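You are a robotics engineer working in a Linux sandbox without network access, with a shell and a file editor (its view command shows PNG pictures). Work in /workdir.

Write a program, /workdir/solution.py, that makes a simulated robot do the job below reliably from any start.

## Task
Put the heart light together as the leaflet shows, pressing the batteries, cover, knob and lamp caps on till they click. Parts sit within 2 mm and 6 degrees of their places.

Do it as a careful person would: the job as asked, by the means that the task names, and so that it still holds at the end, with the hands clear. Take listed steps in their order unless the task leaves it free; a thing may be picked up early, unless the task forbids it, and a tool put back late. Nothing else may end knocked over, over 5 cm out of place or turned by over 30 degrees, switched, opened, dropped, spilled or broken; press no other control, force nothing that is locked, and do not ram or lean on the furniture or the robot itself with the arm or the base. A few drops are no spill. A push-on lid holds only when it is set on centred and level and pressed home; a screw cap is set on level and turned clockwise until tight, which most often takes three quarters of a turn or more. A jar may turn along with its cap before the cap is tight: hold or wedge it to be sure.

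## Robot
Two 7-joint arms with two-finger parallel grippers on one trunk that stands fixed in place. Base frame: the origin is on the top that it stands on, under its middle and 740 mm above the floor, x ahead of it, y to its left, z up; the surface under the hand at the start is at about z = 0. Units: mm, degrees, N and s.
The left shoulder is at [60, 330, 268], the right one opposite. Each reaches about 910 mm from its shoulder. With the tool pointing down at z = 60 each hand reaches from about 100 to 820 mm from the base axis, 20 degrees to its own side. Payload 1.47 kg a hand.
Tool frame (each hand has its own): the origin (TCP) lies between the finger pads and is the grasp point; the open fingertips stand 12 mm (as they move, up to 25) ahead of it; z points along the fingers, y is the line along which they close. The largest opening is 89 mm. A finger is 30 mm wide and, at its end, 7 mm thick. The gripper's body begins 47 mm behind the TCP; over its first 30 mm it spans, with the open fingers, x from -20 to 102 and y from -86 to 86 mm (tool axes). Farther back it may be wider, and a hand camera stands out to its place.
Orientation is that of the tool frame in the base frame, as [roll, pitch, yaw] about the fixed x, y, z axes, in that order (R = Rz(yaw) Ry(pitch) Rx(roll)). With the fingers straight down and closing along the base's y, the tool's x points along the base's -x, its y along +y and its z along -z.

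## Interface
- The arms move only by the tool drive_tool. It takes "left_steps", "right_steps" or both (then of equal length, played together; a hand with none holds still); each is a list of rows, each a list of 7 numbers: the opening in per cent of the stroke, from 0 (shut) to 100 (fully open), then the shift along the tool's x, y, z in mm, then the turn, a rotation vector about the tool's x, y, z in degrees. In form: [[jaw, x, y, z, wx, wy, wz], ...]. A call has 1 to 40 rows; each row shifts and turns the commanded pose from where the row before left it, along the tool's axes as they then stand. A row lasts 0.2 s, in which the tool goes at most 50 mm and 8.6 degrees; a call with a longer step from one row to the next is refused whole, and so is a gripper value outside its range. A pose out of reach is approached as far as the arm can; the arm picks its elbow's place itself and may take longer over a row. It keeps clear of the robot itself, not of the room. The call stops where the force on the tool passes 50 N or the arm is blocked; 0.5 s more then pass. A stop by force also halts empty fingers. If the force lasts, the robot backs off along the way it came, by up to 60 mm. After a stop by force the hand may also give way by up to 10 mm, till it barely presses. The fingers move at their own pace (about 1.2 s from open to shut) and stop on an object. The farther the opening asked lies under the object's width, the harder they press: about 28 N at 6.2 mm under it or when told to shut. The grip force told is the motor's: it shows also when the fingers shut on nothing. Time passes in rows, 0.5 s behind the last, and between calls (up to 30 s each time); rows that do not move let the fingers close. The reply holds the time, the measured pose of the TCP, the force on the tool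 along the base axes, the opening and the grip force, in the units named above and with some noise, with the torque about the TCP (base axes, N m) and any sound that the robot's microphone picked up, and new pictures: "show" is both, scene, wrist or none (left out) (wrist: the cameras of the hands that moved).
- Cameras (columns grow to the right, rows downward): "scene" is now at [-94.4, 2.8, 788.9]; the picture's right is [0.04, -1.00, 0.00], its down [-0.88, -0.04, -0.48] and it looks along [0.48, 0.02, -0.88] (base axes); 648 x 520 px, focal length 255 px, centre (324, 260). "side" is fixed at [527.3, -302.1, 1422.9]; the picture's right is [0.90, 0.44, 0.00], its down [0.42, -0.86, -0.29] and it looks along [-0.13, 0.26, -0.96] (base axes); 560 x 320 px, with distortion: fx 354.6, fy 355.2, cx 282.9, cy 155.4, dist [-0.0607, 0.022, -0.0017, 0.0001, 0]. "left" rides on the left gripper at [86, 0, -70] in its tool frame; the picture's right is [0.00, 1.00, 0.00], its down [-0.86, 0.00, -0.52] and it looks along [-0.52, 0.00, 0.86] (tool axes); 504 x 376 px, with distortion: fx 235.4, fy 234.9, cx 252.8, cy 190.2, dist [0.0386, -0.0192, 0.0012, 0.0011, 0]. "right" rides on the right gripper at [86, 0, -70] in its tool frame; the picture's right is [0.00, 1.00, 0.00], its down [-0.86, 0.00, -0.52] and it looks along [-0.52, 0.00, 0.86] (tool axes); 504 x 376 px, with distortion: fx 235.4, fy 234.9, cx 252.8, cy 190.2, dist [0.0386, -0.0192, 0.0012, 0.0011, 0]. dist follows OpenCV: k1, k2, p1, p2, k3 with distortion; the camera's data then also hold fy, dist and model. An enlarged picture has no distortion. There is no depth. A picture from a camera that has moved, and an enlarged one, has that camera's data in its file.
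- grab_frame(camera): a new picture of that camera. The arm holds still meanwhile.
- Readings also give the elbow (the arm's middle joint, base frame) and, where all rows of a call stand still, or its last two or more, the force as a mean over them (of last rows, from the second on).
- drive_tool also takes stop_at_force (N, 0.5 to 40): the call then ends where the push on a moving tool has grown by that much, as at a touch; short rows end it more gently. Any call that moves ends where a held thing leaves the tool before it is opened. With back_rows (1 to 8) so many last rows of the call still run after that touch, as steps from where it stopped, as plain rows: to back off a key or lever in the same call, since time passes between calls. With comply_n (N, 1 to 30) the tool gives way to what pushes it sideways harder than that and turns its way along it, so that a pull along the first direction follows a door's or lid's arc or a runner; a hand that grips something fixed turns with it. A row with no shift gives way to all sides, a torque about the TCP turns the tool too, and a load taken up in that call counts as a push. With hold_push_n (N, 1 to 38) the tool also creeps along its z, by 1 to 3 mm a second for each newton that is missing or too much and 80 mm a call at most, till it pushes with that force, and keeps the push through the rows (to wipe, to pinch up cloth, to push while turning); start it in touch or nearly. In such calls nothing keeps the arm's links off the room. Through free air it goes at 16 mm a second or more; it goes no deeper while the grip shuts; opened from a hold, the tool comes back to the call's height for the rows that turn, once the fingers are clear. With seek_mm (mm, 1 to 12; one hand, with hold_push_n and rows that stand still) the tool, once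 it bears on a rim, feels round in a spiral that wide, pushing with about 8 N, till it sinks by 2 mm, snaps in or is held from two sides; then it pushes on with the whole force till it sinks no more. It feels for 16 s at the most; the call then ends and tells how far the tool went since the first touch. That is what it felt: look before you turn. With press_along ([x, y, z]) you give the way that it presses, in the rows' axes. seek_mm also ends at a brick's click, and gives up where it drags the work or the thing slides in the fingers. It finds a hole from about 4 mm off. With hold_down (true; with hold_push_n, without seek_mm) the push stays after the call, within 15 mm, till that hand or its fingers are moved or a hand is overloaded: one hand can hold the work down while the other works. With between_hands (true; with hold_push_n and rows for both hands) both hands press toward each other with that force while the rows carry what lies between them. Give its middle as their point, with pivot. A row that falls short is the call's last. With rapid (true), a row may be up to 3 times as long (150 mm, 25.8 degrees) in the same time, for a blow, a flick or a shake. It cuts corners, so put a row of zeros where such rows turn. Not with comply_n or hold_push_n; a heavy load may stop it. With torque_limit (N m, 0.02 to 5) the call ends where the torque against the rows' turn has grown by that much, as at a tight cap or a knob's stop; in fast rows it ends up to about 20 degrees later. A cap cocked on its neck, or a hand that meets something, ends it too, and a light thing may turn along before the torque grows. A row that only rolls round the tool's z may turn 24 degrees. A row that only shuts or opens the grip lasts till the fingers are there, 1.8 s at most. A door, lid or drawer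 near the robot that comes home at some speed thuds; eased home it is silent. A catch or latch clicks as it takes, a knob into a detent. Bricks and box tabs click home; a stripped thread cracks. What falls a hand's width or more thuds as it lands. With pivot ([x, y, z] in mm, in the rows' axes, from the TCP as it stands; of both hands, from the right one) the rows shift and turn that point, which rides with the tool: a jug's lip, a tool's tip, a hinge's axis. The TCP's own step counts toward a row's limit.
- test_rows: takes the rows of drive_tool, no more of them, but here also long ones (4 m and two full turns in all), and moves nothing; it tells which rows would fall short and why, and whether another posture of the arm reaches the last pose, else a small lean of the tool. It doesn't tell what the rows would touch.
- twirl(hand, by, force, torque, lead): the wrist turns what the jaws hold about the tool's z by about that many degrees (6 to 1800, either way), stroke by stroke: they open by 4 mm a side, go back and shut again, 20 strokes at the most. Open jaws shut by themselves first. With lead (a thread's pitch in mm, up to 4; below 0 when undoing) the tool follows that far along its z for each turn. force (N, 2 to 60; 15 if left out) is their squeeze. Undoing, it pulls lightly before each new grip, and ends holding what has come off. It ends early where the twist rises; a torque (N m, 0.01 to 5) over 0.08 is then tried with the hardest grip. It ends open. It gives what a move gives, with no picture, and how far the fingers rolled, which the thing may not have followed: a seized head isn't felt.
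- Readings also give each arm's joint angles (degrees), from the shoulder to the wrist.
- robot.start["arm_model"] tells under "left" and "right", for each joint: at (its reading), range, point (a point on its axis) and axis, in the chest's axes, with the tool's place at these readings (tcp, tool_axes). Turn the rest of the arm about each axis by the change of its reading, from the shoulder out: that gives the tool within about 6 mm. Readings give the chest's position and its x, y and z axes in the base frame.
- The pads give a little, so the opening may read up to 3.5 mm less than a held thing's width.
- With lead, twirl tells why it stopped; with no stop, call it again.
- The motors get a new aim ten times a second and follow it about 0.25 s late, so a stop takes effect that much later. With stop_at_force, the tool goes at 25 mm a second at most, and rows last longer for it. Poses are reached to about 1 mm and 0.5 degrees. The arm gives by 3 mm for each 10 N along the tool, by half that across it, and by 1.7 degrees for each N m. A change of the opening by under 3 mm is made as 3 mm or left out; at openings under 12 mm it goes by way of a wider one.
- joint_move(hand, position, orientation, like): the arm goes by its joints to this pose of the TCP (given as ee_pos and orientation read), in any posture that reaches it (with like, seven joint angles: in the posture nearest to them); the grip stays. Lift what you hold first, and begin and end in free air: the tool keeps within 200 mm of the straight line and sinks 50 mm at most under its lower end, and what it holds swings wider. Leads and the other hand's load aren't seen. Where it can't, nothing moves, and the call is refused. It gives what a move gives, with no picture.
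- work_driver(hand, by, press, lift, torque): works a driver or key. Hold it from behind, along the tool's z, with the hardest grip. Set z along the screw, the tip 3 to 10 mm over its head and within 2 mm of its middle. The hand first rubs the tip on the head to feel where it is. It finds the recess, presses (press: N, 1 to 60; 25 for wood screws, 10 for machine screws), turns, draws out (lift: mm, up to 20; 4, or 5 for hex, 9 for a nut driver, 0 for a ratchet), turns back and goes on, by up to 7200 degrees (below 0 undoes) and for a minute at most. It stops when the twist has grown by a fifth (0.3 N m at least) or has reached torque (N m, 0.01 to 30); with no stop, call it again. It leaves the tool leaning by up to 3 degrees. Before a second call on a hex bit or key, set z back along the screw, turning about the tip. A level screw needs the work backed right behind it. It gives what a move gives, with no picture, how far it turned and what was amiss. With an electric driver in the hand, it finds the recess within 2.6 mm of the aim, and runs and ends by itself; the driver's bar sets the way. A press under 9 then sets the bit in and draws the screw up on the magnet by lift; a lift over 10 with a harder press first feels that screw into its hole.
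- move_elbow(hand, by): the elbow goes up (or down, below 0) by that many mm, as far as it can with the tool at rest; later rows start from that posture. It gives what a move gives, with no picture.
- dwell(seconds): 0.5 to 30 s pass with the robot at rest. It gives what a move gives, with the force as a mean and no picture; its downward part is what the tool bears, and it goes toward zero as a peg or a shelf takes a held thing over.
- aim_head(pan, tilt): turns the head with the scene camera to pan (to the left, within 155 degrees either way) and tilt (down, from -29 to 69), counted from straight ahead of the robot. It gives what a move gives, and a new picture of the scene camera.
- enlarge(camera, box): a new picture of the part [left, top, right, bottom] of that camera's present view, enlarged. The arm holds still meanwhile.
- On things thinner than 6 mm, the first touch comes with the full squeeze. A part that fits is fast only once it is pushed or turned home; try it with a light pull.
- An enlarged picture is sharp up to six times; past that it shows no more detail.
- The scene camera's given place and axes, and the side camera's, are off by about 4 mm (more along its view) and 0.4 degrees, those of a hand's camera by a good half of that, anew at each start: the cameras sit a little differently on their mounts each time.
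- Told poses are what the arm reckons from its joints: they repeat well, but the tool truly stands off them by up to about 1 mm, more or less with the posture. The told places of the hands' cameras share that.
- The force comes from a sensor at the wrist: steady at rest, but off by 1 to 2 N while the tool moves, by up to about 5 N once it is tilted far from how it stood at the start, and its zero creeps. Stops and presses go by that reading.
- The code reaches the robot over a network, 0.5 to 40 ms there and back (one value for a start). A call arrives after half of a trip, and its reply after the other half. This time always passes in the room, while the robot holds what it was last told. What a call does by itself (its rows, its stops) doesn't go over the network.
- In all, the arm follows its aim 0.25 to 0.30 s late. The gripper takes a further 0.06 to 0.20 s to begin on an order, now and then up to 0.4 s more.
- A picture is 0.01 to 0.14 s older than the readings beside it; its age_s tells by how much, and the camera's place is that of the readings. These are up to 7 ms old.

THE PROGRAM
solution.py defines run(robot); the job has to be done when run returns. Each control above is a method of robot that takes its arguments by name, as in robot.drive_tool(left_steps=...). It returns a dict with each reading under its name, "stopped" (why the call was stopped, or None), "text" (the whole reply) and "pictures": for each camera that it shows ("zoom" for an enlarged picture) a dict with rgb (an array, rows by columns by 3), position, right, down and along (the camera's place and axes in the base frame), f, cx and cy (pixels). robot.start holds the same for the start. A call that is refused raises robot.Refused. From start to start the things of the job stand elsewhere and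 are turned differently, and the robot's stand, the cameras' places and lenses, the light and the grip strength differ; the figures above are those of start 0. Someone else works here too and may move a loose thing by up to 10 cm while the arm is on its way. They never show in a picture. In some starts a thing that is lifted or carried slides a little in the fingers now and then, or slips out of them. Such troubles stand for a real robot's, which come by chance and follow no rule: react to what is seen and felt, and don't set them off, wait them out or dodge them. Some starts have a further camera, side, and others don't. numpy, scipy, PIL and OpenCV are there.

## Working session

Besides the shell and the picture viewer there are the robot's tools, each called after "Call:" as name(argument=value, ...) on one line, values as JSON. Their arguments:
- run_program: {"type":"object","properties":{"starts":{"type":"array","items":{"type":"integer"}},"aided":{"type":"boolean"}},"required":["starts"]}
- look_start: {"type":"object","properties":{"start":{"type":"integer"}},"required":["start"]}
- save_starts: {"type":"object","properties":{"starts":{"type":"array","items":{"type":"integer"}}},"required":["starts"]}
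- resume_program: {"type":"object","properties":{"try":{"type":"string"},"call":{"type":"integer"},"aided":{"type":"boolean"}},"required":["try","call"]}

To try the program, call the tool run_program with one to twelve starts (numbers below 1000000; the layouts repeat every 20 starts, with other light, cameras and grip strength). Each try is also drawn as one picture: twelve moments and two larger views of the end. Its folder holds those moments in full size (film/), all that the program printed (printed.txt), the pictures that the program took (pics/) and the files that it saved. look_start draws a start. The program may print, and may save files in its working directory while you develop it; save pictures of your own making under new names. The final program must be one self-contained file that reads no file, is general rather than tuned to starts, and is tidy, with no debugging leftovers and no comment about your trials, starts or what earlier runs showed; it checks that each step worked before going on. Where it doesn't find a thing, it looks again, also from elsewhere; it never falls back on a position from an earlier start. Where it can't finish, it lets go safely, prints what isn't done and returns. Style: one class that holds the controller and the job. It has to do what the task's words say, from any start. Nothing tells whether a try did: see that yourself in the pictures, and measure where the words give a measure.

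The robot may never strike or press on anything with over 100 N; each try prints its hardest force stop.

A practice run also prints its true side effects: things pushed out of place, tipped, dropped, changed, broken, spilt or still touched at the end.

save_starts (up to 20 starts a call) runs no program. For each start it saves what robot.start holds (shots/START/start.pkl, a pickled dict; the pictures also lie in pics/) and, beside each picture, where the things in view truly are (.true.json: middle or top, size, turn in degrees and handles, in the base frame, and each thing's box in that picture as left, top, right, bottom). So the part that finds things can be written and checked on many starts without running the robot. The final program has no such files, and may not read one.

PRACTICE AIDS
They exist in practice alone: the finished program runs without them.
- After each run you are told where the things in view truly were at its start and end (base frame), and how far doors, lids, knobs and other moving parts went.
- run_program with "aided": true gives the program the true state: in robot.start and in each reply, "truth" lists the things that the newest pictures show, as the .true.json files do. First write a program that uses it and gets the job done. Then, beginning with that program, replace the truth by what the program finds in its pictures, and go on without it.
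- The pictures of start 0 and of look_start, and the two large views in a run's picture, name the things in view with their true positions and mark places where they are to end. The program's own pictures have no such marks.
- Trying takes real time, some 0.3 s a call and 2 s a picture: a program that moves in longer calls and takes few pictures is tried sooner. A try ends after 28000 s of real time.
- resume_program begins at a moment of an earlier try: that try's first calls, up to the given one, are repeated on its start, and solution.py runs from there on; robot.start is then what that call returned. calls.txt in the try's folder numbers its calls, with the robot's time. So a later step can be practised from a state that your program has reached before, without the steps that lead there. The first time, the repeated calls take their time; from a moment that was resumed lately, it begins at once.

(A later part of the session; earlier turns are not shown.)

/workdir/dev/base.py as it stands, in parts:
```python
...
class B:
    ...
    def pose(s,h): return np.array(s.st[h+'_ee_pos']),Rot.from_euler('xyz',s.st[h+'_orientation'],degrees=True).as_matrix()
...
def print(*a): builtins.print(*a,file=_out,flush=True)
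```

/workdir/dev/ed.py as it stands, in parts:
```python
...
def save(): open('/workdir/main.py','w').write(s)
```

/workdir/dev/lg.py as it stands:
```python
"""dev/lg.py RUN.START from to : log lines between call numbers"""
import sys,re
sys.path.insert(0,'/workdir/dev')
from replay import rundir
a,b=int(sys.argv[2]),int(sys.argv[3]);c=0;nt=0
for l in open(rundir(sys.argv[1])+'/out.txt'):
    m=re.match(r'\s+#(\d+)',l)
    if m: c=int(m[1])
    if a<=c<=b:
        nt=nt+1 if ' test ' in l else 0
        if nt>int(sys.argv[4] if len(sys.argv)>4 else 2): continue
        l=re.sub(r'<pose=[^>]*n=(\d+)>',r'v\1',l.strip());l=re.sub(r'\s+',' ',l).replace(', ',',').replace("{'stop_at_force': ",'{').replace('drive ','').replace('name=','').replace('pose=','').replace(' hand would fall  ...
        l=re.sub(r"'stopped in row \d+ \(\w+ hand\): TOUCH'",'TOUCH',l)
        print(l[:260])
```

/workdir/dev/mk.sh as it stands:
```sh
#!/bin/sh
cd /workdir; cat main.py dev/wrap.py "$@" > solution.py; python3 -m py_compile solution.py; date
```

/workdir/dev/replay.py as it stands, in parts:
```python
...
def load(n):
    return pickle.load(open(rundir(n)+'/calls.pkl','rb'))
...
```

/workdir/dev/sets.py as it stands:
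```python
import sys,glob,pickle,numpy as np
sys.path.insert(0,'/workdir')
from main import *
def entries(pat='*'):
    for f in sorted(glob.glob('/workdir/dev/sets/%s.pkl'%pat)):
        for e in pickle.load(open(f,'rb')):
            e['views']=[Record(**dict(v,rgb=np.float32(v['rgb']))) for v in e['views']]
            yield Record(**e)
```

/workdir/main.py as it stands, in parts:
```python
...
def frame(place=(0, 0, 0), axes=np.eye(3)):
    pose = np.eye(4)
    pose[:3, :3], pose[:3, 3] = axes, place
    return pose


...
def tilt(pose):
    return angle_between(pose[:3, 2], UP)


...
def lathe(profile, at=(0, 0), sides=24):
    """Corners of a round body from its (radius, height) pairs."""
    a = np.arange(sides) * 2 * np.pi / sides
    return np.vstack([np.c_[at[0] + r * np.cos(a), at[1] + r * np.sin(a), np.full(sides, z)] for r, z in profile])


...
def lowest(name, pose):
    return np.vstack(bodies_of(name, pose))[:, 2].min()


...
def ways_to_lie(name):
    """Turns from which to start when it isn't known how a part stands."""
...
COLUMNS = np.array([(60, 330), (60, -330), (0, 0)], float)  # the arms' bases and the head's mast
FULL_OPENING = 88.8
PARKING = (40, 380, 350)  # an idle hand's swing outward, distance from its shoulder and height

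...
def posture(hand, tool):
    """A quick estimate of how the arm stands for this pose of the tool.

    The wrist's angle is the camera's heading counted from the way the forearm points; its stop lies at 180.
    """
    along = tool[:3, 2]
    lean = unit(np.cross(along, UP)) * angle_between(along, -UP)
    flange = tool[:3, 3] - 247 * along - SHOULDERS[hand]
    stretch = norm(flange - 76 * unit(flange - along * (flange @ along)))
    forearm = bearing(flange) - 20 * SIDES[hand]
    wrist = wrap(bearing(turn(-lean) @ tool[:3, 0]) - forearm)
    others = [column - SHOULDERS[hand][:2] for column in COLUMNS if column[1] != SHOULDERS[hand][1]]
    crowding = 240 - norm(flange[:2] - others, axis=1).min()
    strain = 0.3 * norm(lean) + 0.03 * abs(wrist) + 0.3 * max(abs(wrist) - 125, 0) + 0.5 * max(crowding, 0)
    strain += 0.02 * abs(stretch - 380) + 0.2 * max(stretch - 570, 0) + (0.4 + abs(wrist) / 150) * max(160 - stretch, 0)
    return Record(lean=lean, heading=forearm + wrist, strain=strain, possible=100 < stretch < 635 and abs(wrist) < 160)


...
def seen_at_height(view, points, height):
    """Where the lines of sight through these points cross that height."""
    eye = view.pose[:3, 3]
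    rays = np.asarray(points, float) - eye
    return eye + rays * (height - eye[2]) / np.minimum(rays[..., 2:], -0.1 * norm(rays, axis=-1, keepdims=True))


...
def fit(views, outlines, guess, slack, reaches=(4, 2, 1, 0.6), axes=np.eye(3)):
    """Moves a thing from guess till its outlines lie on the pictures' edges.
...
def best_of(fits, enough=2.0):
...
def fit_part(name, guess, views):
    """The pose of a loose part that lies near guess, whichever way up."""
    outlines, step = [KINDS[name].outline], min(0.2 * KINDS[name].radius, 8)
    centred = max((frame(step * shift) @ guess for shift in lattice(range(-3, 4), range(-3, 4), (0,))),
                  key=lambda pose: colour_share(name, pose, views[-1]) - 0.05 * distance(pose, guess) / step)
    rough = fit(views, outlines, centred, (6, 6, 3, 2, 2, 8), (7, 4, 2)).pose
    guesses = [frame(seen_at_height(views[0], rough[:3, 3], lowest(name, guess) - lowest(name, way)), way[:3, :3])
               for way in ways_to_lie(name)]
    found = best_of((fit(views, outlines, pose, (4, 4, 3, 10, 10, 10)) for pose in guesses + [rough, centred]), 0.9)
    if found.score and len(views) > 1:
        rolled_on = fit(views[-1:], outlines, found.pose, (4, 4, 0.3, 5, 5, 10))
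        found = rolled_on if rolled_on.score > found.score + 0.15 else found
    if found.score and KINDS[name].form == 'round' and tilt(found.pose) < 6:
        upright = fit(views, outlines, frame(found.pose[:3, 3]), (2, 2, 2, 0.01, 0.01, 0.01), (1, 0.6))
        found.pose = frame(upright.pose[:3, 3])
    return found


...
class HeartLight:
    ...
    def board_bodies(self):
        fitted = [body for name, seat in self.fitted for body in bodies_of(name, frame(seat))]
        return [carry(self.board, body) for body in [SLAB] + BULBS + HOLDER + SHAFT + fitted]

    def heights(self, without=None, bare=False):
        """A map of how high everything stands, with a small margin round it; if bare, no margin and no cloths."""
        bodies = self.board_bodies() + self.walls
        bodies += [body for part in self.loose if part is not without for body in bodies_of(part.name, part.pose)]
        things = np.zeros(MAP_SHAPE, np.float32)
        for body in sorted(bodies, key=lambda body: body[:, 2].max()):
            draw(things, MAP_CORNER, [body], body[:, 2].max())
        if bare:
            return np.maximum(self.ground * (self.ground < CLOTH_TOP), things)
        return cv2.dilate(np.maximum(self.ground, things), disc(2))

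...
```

```bash
cd /workdir; python3 dev/lg.py 17.21 385 462 3 | grep -v 'loose\|take_stock' | cut -c1-200
```

```text
#385 525.4 r [317.7,-47.7,79.0] [179.8,-0.1,143.5] F [-0.3,-0.2,0.0] w 0.0 23.0 q [16,-1,30,146,1,34,-97]
* bear_down [ 0. 0. -0.1] -> None
#386 526.1 r [317.1,-47.3,88.4] [179.7,-0.1,143.5] F [-0.2,0.0,-0.3] w 0.0 23.0 q [17,-3,30,146,3,36,-98]
* press_home white cap [-35.80,-37.94,42.70] -> None
* set_in [-35.80,-37.94,42.70] -> True
* do_step white cap [-35.80,-37.94,42.70] -> None
* find white cap [-78.54,51.55,42.70] -> <white cap [ 236.56 -428.52 16. ] h49.4 t0.0>
* choose_grasp <white cap [ 236.56 -428.52 16. ] h49.4 t0.0> [-78.54,51.55,42.70] -> <tool=[ 236.56 -428.52 34.98] h-10.6 t180.0 direct=True cost=1.17 hand=right>
#389 531.0 r [237.4,-428.5,109.9] [180.0,0.1,44.3] F [-0.2,0.0,0.0] w 36.8 0.1 q [-31,-51,3,176,3,54,-75]
* measure_part <white cap [ 235.08 -429.92 16. ] h63.4 t0.0> [v391] -> <[ 235.08 -429.92 15.76] h0.0 t0.0 score=0.99>
* choose_grasp <white cap [ 235.08 -429.92 16. ] h63.4 t0.0> [-78.54,51.55,42.70] -> <tool=[ 235.08 -429.92 34.98] h-11.6 t180.0 direct=True cost=1.17 hand=right>
#393 534.2 r [235.7,-429.9,75.0] [-180.0,0.0,-11.6] F [0.0,0.0,-0.2] w 36.8 0.2 q [-39,-45,15,180,15,45,-27]
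* measure_part <white cap [ 234.93 -430.12 16. ] h63.4 t0.0> [v391,v394] -> <[ 234.93 -430.12 15.18] h0.0 t0.0 score=0.98>
* choose_grasp <white cap [ 234.93 -430.12 16. ] h63.4 t0.0> [-78.54,51.55,42.70] -> <tool=[ 234.93 -430.12 34.98] h-11.6 t180.0 direct=True cost=1.17 hand=right>
#396 535.6 r {6} [234.8,-429.9,60.9] [-180.0,0.0,-11.5] F [-0.2,-0.1,-0.1] w 36.8 0.0 q [-39,-41,15,181,15,40,-27]
#397 538.4 r {5} [235.0,-430.1,50.7] [-180.0,0.0,-11.6] F [-0.3,0.0,-0.1] w 36.8 0.1 q [-43,-38,23,181,23,37,-32]
! pick the fingers met something on their way down
#398 539.3 r [235.3,-430.0,71.0] [179.8,0.2,-11.6] F [0.0,-0.1,0.0] w 36.8 0.1 q [-43,-44,22,180,21,44,-31]
#400 541.2 r [235.4,-430.1,189.9] [179.9,0.3,-11.5] F [-0.2,0.0,-0.4] w 36.8 0.1 q [-47,-60,15,165,13,74,-31]
* find white cap [-78.54,51.55,42.70] -> <white cap [ 235.79 -429.54 16. ] h153.4 t0.0>
* choose_grasp <white cap [ 235.79 -429.54 16. ] h153.4 t0.0> [-78.54,51.55,42.70] -> <tool=[ 235.79 -429.54 34.98] h33.4 t180.0 direct=True cost=1.17 hand=right>
#404 543.5 r [235.8,-429.4,110.4] [-179.9,-0.1,-21.5] F [-0.4,0.2,-0.1] w 36.8 0.1 q [-46,-54,22,176,21,58,-23]
* measure_part <white cap [ 235.42 -430.13 16. ] h63.4 t0.0> [v406] -> <[ 235.42 -430.13 15.83] h0.0 t0.0 score=0.99>
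* choose_grasp <white cap [ 235.42 -430.13 16. ] h63.4 t0.0> [-78.54,51.55,42.70] -> <tool=[ 235.42 -430.13 34.98] h33.4 t180.0 direct=True cost=1.17 hand=right>
#408 546.8 r [235.9,-430.3,74.8] [-179.9,0.0,33.5] F [-0.3,0.1,-0.2] w 36.8 0.1 q [-37,-44,11,180,11,44,-70]
* measure_part <white cap [ 235.33 -430.1 16. ] h63.4 t0.0> [v406,v409] -> <[ 235.33 -430.1 15.62] h0.0 t0.0 score=0.99>
* choose_grasp <white cap [ 235.33 -430.1 16. ] h63.4 t0.0> [-78.54,51.55,42.70] -> <tool=[ 235.33 -430.1 34.98] h33.4 t180.0 direct=True cost=1.17 hand=right>
#411 548.2 r {6} [235.1,-430.2,60.9] [-179.9,0.0,33.5] F [-0.1,0.0,-0.3] w 36.8 0.0 q [-37,-40,13,181,13,39,-71]
#412 551.0 r {5} [235.5,-430.1,51.6] [-179.9,0.0,33.5] F [-0.3,0.1,-0.2] w 36.8 0.2 q [-43,-38,23,181,24,37,-77]
! pick the fingers met something on their way down
#413 551.9 r [235.1,-430.1,70.2] [180.0,0.0,33.5] F [-0.2,-0.1,-0.1] w 36.8 0.1 q [-43,-44,22,180,22,44,-77]
#415 553.9 r [235.8,-430.6,189.7] [-179.9,0.0,33.5] F [-0.3,0.1,-0.3] w 36.8 0.0 q [-47,-60,15,165,13,74,-77]
* find white cap [-78.54,51.55,42.70] -> <white cap [ 235.42 -429.52 16. ] h90.0 t0.0>
* choose_grasp <white cap [ 235.42 -429.52 16. ] h90.0 t0.0> [-78.54,51.55,42.70] -> <tool=[ 235.42 -429.52 34.98] h-45.0 t180.0 direct=True cost=1.17 hand=right>
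#419 556.2 r [234.6,-429.8,109.3] [180.0,-0.1,9.9] F [-0.3,-0.1,0.0] w 36.8 0.1 q [-49,-55,26,176,25,59,-57]
* measure_part <white cap [ 235.33 -429.79 16. ] h63.4 t0.0> [v421] -> <[ 235.33 -429.79 15.77] h0.0 t0.0 score=0.99>
* choose_grasp <white cap [ 235.33 -429.79 16. ] h63.4 t0.0> [-78.54,51.55,42.70] -> <tool=[ 235.33 -429.79 34.98] h-56.6 t180.0 direct=True cost=1.17 hand=right>
#423 559.6 r [235.2,-428.8,74.4] [179.9,0.0,-56.5] F [-0.2,-0.1,-0.2] w 36.8 0.0 q [-46,-47,26,179,26,47,10]
* measure_part <white cap [ 234.95 -429.93 16. ] h63.4 t0.0> [v421,v424] -> <[ 234.95 -429.93 14.8 ] h0.0 t0.0 score=0.96>
* choose_grasp <white cap [ 234.95 -429.93 16. ] h63.4 t0.0> [-78.54,51.55,42.70] -> <tool=[ 234.95 -429.93 34.98] h-56.6 t180.0 direct=True cost=1.17 hand=right>
#426 561.1 r {6} [234.5,-429.7,60.3] [179.8,0.1,-56.5] F [-0.4,-0.1,-0.5] w 36.8 0.1 q [-44,-41,23,180,23,41,12]
#427 563.8 r {5} [234.9,-430.1,55.0] [179.9,0.0,-56.5] F [-0.4,-0.1,0.1] w 36.8 0.2 q [-43,-39,24,180,24,39,12]
! pick the fingers met something on their way down
#428 564.8 r [234.9,-429.5,70.0] [179.9,0.0,-56.5] F [0.0,-0.2,-0.3] w 36.8 0.1 q [-44,-45,23,180,23,44,12]
#430 566.8 r [234.9,-430.3,190.1] [179.9,0.0,-56.5] F [0.0,-0.2,-0.4] w 36.8 0.1 q [-48,-61,16,165,14,75,12]
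* find white cap [-78.54,51.55,42.70] -> <white cap [ 235.98 -429.91 16. ] h135.0 t0.0>
* choose_grasp <white cap [ 235.98 -429.91 16. ] h135.0 t0.0> [-78.54,51.55,42.70] -> <tool=[ 235.98 -429.91 34.98] h-15.0 t180.0 direct=True cost=1.17 hand=right>
#434 571.2 r [236.7,-430.2,109.2] [-179.7,-0.1,39.9] F [-0.1,0.1,-0.1] w 36.8 0.0 q [-25,-51,-5,176,-4,54,-66]
* measure_part <white cap [ 235.11 -429.78 16. ] h63.4 t0.0> [v436] -> <[ 235.11 -429.78 15.79] h0.0 t0.0 score=1.00>
* choose_grasp <white cap [ 235.11 -429.78 16. ] h63.4 t0.0> [-78.54,51.55,42.70] -> <tool=[ 235.11 -429.78 34.98] h-11.6 t180.0 direct=True cost=1.17 hand=right>
#438 574.3 r [234.9,-429.5,74.1] [-180.0,-0.3,-11.6] F [-0.1,-0.2,-0.2] w 36.8 0.0 q [-33,-45,6,180,6,44,-22]
* measure_part <white cap [ 234.75 -430.13 16. ] h63.4 t0.0> [v436,v439] -> <[ 234.75 -430.13 14.8 ] h0.0 t0.0 score=0.97>
* choose_grasp <white cap [ 234.75 -430.13 16. ] h63.4 t0.0> [-78.54,51.55,42.70] -> <tool=[ 234.75 -430.13 34.98] h-11.6 t180.0 direct=True cost=1.17 hand=right>
#441 576.0 r {6} [234.5,-430.9,60.6] [-179.9,0.0,-11.6] F [-0.3,-0.1,-0.4] w 36.8 0.0 q [-40,-41,17,181,17,40,-29]
#442 578.7 r {5} [234.8,-429.8,55.6] [-179.9,-0.1,-11.6] F [-0.3,-0.1,-0.1] w 36.8 0.2 q [-43,-40,23,181,24,39,-32]
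! pick the fingers met something on their way down
#443 579.6 r [234.7,-430.0,70.1] [-180.0,-0.2,-11.6] F [-0.1,-0.1,-0.1] w 36.8 0.1 q [-43,-45,22,180,22,44,-32]
#445 581.6 r [235.0,-429.8,189.1] [-179.9,-0.2,-11.5] F [-0.3,0.1,-0.4] w 36.8 0.0 q [-47,-61,15,166,14,74,-32]
* find white cap [-78.54,51.55,42.70] -> <white cap [ 235.94 -429.63 16. ] h180.0 t0.0>
* choose_grasp <white cap [ 235.94 -429.63 16. ] h180.0 t0.0> [-78.54,51.55,42.70] -> <tool=[ 235.94 -429.63 34.98] h75.0 t180.0 direct=True cost=1.17 hand=right>
#449 584.3 r [235.4,-430.3,109.7] [180.0,-0.1,19.9] F [-0.3,-0.1,-0.1] w 36.8 0.0 q [-38,-52,11,176,11,55,-58]
* measure_part <white cap [ 235.21 -430.01 16. ] h63.4 t0.0> [v451] -> <[ 235.21 -430.01 15.9 ] h0.0 t0.0 score=0.99>
* choose_grasp <white cap [ 235.21 -430.01 16. ] h63.4 t0.0> [-78.54,51.55,42.70] -> <tool=[ 235.21 -430.01 34.98] h78.4 t180.0 direct=True cost=1.17 hand=right>
#453 587.6 r [235.4,-430.2,73.9] [-179.8,-0.1,78.2] F [-0.5,0.0,-0.2] w 36.8 0.1 q [-29,-43,0,180,0,43,-107]
* measure_part <white cap [ 234.94 -430.1 16. ] h63.4 t0.0> [v451,v454] -> <[ 234.94 -430.1 15.25] h0.0 t0.0 score=0.98>
* choose_grasp <white cap [ 234.94 -430.1 16. ] h63.4 t0.0> [-78.54,51.55,42.70] -> <tool=[ 234.94 -430.1 34.98] h78.4 t180.0 direct=True cost=1.17 hand=right>
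#456 589.1 r {6} [235.0,-430.6,60.3] [-179.8,-0.2,78.2] F [-0.2,0.0,-0.3] w 36.8 0.0 q [-20,-40,-15,180,-15,39,-98]
#457 591.8 r {5} [235.1,-430.5,35.6] [-179.9,0.2,78.4] F [-0.3,0.0,-0.2] w 36.8 0.1 q [-10,-33,-32,181,-33,32,-87]
#458 593.5 r [235.1,-430.5,35.6] [-179.9,0.2,78.4] F [-0.2,-0.1,0.1] w 20.6 28.4 q [-10,-33,-32,181,-33,32,-87]
#459 594.9 r {6} [234.8,-430.1,44.6] [-179.9,0.2,78.5] F [-0.2,-0.1,-0.2] w 20.6 27.7 q [-10,-37,-31,180,-32,36,-88]
#460 596.0 r [234.4,-430.1,75.9] [-180.0,0.2,78.5] F [-0.4,-0.2,-0.3] w 20.6 28.0 q [-10,-48,-29,179,-29,48,-89]
* pick <white cap [ 234.94 -430.1 16. ] h63.4 t0.0> [-78.54,51.55,42.70] -> True
grip [ 0.43 -0.2 19.6 ] z [-0. -0. -1.] x [ 0.9 0.44 -0. ]
#462 601.2 r [406.7,-4.9,81.2] [179.8,0.1,58.6] F [-0.3,-0.2,-0.1] w 20.6 27.7 q [35,13,7,126,-3,40,-13]
* measure_board -> v463
board [355.38 -83.12 0. ] h-90.0 t0.0 score 0.90
* measure_held -> <[406.93 -4.67 61.49] h32.6 t0.3 score=0.90>
grip [ 0.35 0.01 19.71] z [-0. -0. -1.] x [ 0.62 0.79 -0. ]
* line_up [-78.54,51.55,42.70] -> [406.82 -4.89 62.41] h58.5 t179.9
```

```bash
cd /workdir; head -c 700 shots/0/pics/000_scene.true.json; echo; cat dev/tr.py
```

```text
{"time_s": 0.0, "things": [{"name": "lamp board", "centre": [400.0, 32.0, 21.0], "size": [230.0, 210.0, 42.0], "yaw": -90.0, "tilt": 0, "foot_top_z": [0.0, 42.0], "box": [285, 217, 353, 270]}, {"name": "red card heart", "centre": [419.0, 285.0, 17.0], "size": [202.0, 188.0, 5.0], "yaw": -90.0, "tilt": 0, "foot_top_z": [14.0, 19.0], "box": [225, 214, 280, 258]}, {"name": "silver card heart", "centre": [418.0, -225.0, 17.0], "size": [192.0, 178.0, 5.0], "yaw": -90.0, "tilt": 0, "foot_top_z": [14.0, 19.0], "box": [364, 219, 416, 261]}, {"name": "orange battery", "centre": [436.0, 413.0, 11.0], "size": [44.0, 10.0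, 11.0], "yaw": -24.0, "tilt": 0, "foot_top_z": [6.0, 17.0], "box": [213, 226, 223,
"""dev/tr.py RUN.START from to x y [radius] : changes of the truth near a place over these calls"""
import sys,numpy as np
sys.path.insert(0,'/workdir/dev')
from replay import *
def short(t): return '%s %s y%d t%d z%s'%(t['name'].replace(' lamp',''),[int(c) for c in t['centre']],t['yaw'],t['tilt'],[int(c) for c in t['foot_top_z']])
if __name__=='__main__':
    st,calls=load(sys.argv[1]);a,b=int(sys.argv[2]),int(sys.argv[3]);p=np.array([float(x) for x in sys.argv[4:6]]);R=float(sys.argv[6]) if len(sys.argv)>6 else 15
    last=None
    for i in range(a-1,min(b,len(calls))):
        r=calls[i][2]
        if not isinstance(r,dict): continue
        s=' | '.join(short(t) for t in r.get('truth',[]) if np.linalg.norm(np.array(t['centre'][:2])-p)<R)
        if s!=last: print(i+1,s)
        last=s
```

```bash
cd /workdir; python3 - <<'E'
import json,glob,numpy as np
for s in range(20):
    T={}
    for f in glob.glob(f'shots/{s}/pics/*.true.json'):
        for t in json.load(open(f))['things']:
            m=t['centre']
            T[(t['name'],round(m[0]),round(m[1]))]=(m,t['tilt'])
    o=[]
    for (n,_,_),(m,ti) in T.items():
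        if not any(k in n for k in('cap','knob','batter','cover')): continue
        for c,cn in(((60,330),'L'),((60,-330),'R'),((0,0),'M')):
            d=np.hypot(m[0]-c[0],m[1]-c[1])
            if d<135:o.append('%s %s%d (%d,%d) t%d'%(n.split()[0],cn,d,m[0],m[1],ti))
    print(s,o)
E
```

```text
0 ['red L107 (156,281) t0', 'white L116 (176,337) t0']
1 []
2 ['red L113 (83,219) t90', 'white L104 (160,298) t0', 'yellow L126 (41,205) t0', 'yellow R106 (165,-310) t0']
3 ['red L105 (86,228) t0', 'yellow L110 (135,249) t0']
4 ['yellow M113 (79,81) t0']
5 []
6 ['yellow L131 (37,201) t0']
7 []
8 ['yellow L108 (92,226) t0']
9 []
10 []
11 []
12 ['red L107 (130,249) t0']
13 ['white L122 (75,208) t0']
14 ['orange L115 (167,286) t132', 'white M122 (96,76) t0']
15 ['red L106 (105,234) t0']
16 ['red L134 (194,334) t0']
17 ['red L116 (91,218) t0']
18 ['red L122 (73,208) t0']
19 ['red L98 (62,232) t0']
```

```bash
cd /workdir; cp main.py dev/main_017.py; cat > e_tmp.py <<'E'
from dev.ed import *
rep("""FULL_OPENING = 88.8
""","""PLINTHS = [lathe([(radius, 70)], column) for radius, column in zip((74, 74, 55), COLUMNS)]
FULL_OPENING = 88.8
""")
rep("bodies = self.board_bodies() + self.walls\n","bodies = self.board_bodies() + self.walls + PLINTHS\n")
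rep("""    strain += 0.02 * abs(stretch - 380) + 0.2 * max(stretch - 570, 0) + (0.4 + abs(wrist) / 150) * max(160 - stretch, 0)
""","""    strain += 0.02 * abs(stretch - 380) + 0.2 * max(stretch - 570, 0)
    strain += (0.4 + abs(wrist) / 150) * max(160 - stretch, 0) + 1.5 * max(135 - stretch, 0)
""")
save()
E
python3 e_tmp.py; python3 dev/lg.py 17.29 146 158 2 | cut -c1-220; python3 dev/tr.py 17.29 140 160 $(python3 dev/lg.py 17.29 146 158 | grep -m1 'measure_part <cover' | sed 's/.*cover \[ *\([-0-9.]*\) *\([-0-9.]*\).*/\1 \2/') 60; python3 dev/show.py 17.29 149 152
```

```text
#146 211.4 r [306.2,-514.4,127.2] [179.9,0.0,-69.9] F [0.0,0.2,0.3] w 32.4 0.0 q [-160,40,122,154,-40,57,64]
#147 212.4 move_ r [306.0,-514.3,127.0] [179.9,0.0,-69.9] F [-0.1,0.2,0.0] w 32.4 0.1 q [-172,32,134,156,-29,51,56]
* take_stock v148 cover -> None
loose red(215,-509) yellow(219,-632) yellow(268,-372) yellow(300,-441) knob(389,-526) white(452,-455) knob(489,-385) cover(318,-506) white(262,-251) red(232,104) yellow(223,178) white(174,167) white(246,268) yellow(278,3
* measure_part <cover [ 313.11 -504.32 0.33] h104.6 t2.6> [v149] -> <[ 313.11 -504.32 0.33] h104.6 t2.6 score=0.70>
* choose_grasp <cover [ 313.11 -504.32 0.33] h104.6 t2.6> [0,5.70,32] -> <tool=[ 312.48 -502.79 36.28] h-75.4 t177.4 direct=True cost=1.31 hand=right>
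#151 214.9 r [311.3,-500.3,76.7] [-179.7,-2.7,-75.6] F [0.1,0.4,-0.1] w 32.4 0.1 q [-162,27,123,161,-39,39,71]
* measure_part <cover [ 312.82 -505.98 12.14] h104.6 t3.7> [v149,v152] -> <[ 312.82 -505.98 5.6 ] h104.6 t3.7 score=0.60>
* choose_grasp <cover [ 312.82 -505.98 12.14] h104.6 t3.7> [0,5.70,32] -> <tool=[ 311.83 -503.86 48.05] h-75.4 t176.3 direct=True cost=1.44 hand=right>
#154 217.0 r {6} [311.1,-502.0,74.1] [-179.3,-3.6,-75.5] F [0.2,-0.1,0.0] w 32.4 0.1 q [-162,27,122,161,-42,38,72]
#155 219.9 r {5} [312.0,-503.7,51.6] [-179.4,-3.6,-75.4] F [-0.4,0.1,1.2] w 32.4 0.1 q [-155,22,113,161,-45,32,74] [TOUCH]
! pick the fingers met something on their way down
#156 220.8 r [312.0,-502.3,71.6] [-179.2,-3.7,-75.4] F [0.0,0.0,-0.1] w 32.4 0.0 q [-158,28,118,161,-45,39,74]
#158 222.8 r [311.1,-502.5,190.1] [-179.3,-3.7,-75.4] F [0.2,0.2,0.2] w 32.4 0.1 q [-159,50,132,151,-40,70,75]
140 pink battery cover [310, -513, 21] y15 t0 z[6, 36]
```

View /workdir/v/a.png

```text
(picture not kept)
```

```bash
cd /workdir; grep -n PLINTHS main.py; cat /tmp/c.py; cat dev/mkset.py; ls dev/sets
```

```text
252:PLINTHS = [lathe([(radius, 70)], column) for radius, column in zip((74, 74, 55), COLUMNS)]
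1081:        bodies = self.board_bodies() + self.walls + PLINTHS
import sys,time;sys.path.insert(0,'/workdir/dev')
from sets import *
np.set_printoptions(precision=2,suppress=True,linewidth=200)
S={}
for e in entries(sys.argv[1]):
    t=time.time();f=fit_part(e.name,e.guess,e.views);t=time.time()-t
    c=colour_share(e.name,f.pose,e.views[-1]) if f.score else 0
    g=f.score>0.4 and f.score+c>1.28;w=0
    if g and e.name=='knob' and f.score<0.85: w=fit_part('white cap',f.pose,e.views).score;g=w<f.score+.1
    if not g or g!=(e.pose is not None) or f.score+c<1.55 or f.score<.7: print(e.run,e.views[-1].n,len(e.views),e.name,'old %.2f new %.2f col %.2f white %.2f'%(e.score,f.score,c,w),g)
    if g: S.setdefault(e.name,[]).append((f.score,c,t))
for n,r in S.items(): print(n,len(r),np.percentile(r,[0,50,100],axis=0).T.ravel())
"""dev/mkset.py RUN : saves all measure_part calls (inputs, results) of a run to dev/sets/"""
import sys,glob,pickle,os,io,contextlib,copy,numpy as np
sys.path.insert(0,'/workdir/dev')
from replay import *
from multiprocessing import Pool
def one(run):
    g=module(open(rundir(run)+'/solution.py').read());H=g['HeartLight'];m0=H.measure_part;out=[]
    def mp(self,part,views):
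        e=dict(run=run,name=part.name,guess=part.pose.copy(),views=[dict(vars(v),rgb=np.uint8(v.rgb)) for v in views],pose=None,score=0)
        e['ground']=float(self.ground[g['map_cells'](g['carry'](part.pose,g['lattice']((-12,0,12),(-12,0,12),(0,))))].min())
        out.append(e);r=m0(self,part,views);e.update(pose=part.pose.copy(),score=r.score);return r
    H.measure_part=mp
    with contextlib.redirect_stdout(io.StringIO()):
        try: g['run'](Replay(run))
        except End as e: pass
    pickle.dump(out,open('/workdir/dev/sets/%s.pkl'%run,'wb'));return len(out)
if __name__=='__main__':
    os.makedirs('/workdir/dev/sets',exist_ok=True)
    runs=['%s.%s'%(sys.argv[1],d.split('start')[1]) for d in glob.glob('/workdir/runs/%03d_*'%int(sys.argv[1]))]
    print(Pool(2).map(one,runs))
12.0.pkl
12.10.pkl
12.11.pkl
12.14.pkl
12.2.pkl
12.3.pkl
12.4.pkl
12.5.pkl
12.6.pkl
12.7.pkl
12.8.pkl
12.9.pkl
16.11.pkl
16.12.pkl
16.13.pkl
16.14.pkl
16.15.pkl
16.16.pkl
16.17.pkl
16.18.pkl
16.19.pkl
16.2.pkl
16.4.pkl
16.9.pkl
```

```bash
cd /workdir; time python3 dev/mkset.py 17; cat dev/sets.py
```

```text
[40, 43, 47, 50, 60, 45, 58, 48, 49, 59, 50, 44]
import sys,glob,pickle,numpy as np
sys.path.insert(0,'/workdir')
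from main import *
def entries(pat='*'):
    for f in sorted(glob.glob('/workdir/dev/sets/%s.pkl'%pat)):
        for e in pickle.load(open(f,'rb')):
            e['views']=[Record(**dict(v,rgb=np.float32(v['rgb']))) for v in e['views']]
            yield Record(**e)
real	5m9.159s
user	9m41.466s
sys	0m7.561s
```

```bash
cd /workdir; cat > /tmp/d.py <<'E'
import sys,time;sys.path.insert(0,'/workdir/dev')
from sets import *
import main_017 as old
np.set_printoptions(precision=1,suppress=True,linewidth=200)
S=[]
for e in entries(sys.argv[1]):
    if e.name!='cover': continue
    t=time.time();f=fit_part(e.name,e.guess,e.views);t=time.time()-t
    S.append((e.score,f.score,t))
    if abs(f.score-e.score)>.05 or f.score<.8: print(e.run,e.views[-1].n,len(e.views),e.guess[:3,3],'old %.2f new %.2f'%(e.score,f.score),f.pose[:3,3],round(tilt(f.pose)))
print(len(S),np.percentile(S,[0,50,100],axis=0).round(2).tolist())
E
cat > e_tmp.py <<'E'
from dev.ed import *
rep("""    guesses = [frame(seen_at_height(views[0], rough[:3, 3], lowest(name, guess) - lowest(name, way)), way[:3, :3])
               for way in ways_to_lie(name)]
    found = best_of((fit(views, outlines, pose, (4, 4, 3, 10, 10, 10)) for pose in guesses + [rough, centred]), 0.9)
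""","""    ground = max(lowest(name, guess), 0)
    guesses = [frame(seen_at_height(views[0], rough[:3, 3], ground - lowest(name, way)), way[:3, :3])
               for way in ways_to_lie(name)] + [rough, centred]
    reaches = (8, 4, 2, 1, 0.6) if name == 'cover' else (4, 2, 1, 0.6)
    found = best_of((fit(views, outlines, pose, (4, 4, 3, 10, 10, 10), reaches) for pose in guesses), 0.9)
""")
save()
E
python3 e_tmp.py; (python3 /tmp/d.py '17.*' > /tmp/d17.txt &  python3 /tmp/d.py '16.*' > /tmp/d16.txt; wait); cat /tmp/d17.txt /tmp/d16.txt
python3 - <<'E'
import pickle,glob,numpy as np
for f in sorted(glob.glob('/workdir/dev/sets/17.*')):
    for e in pickle.load(open(f,'rb')):
        if e['pose'] is not None and e['score']<.75: print(e['run'],e['views'][-1]['n'],len(e['views']),e['name'],round(e['score'],2),end=' | ')
E
```

```text
17.26 154 2 [ 295.4 -427.3   16.3] old 0.54 new 0.98 [ 295.5 -427.3   16.3] 0
17.29 149 1 [ 318.8 -506.9   10. ] old 0.70 new 1.00 [ 309.9 -513.1   15.9] 0
17.29 152 2 [ 313.1 -504.3    0.3] old 0.60 new 0.95 [ 309.8 -513.    15.9] 1
17.29 166 1 [ 316.7 -507.6   10. ] old 0.71 new 1.00 [ 309.9 -512.9   16.1] 0
17.29 169 2 [ 312.8 -504.5    0.9] old 0.59 new 0.98 [ 309.9 -513.    16. ] 0
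28 [[0.54, 0.9, 0.04], [0.99, 0.99, 0.12], [1.0, 1.0, 1.38]]
16.14 205 1 [ 162.5 -516.    16. ] old 0.00 new 1.00 [ 169.8 -539.3   15.5] 8
25 [[0.0, 0.84, 0.05], [0.99, 0.99, 0.15], [1.0, 1.0, 1.48]]
17.20 394 3 white cap 0.65 | 17.22 78 3 battery 0.62 | 17.22 84 4 battery 0.68 | 17.22 249 1 red cap 0.56 | 17.26 154 2 cover 0.54 | 17.26 629 1 yellow cap 0.7 | 17.26 901 1 yellow cap 0.61 | 17.28 151 1 silver heart 0.75 | 17.29 149 1 cover 0.7 | 17.29 152 2 cover 0.6 | 17.29 166 1 cover 0.71 | 17.29 169 2 cover 0.59 | 17.30 148 1 silver heart 0.75 | 17.30 582 4 yellow cap 0.72 | 17.37 593 4 white cap 0.73 | 
```

```bash
cd /workdir; sh dev/mk.sh
```

```text
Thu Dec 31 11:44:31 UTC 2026
```

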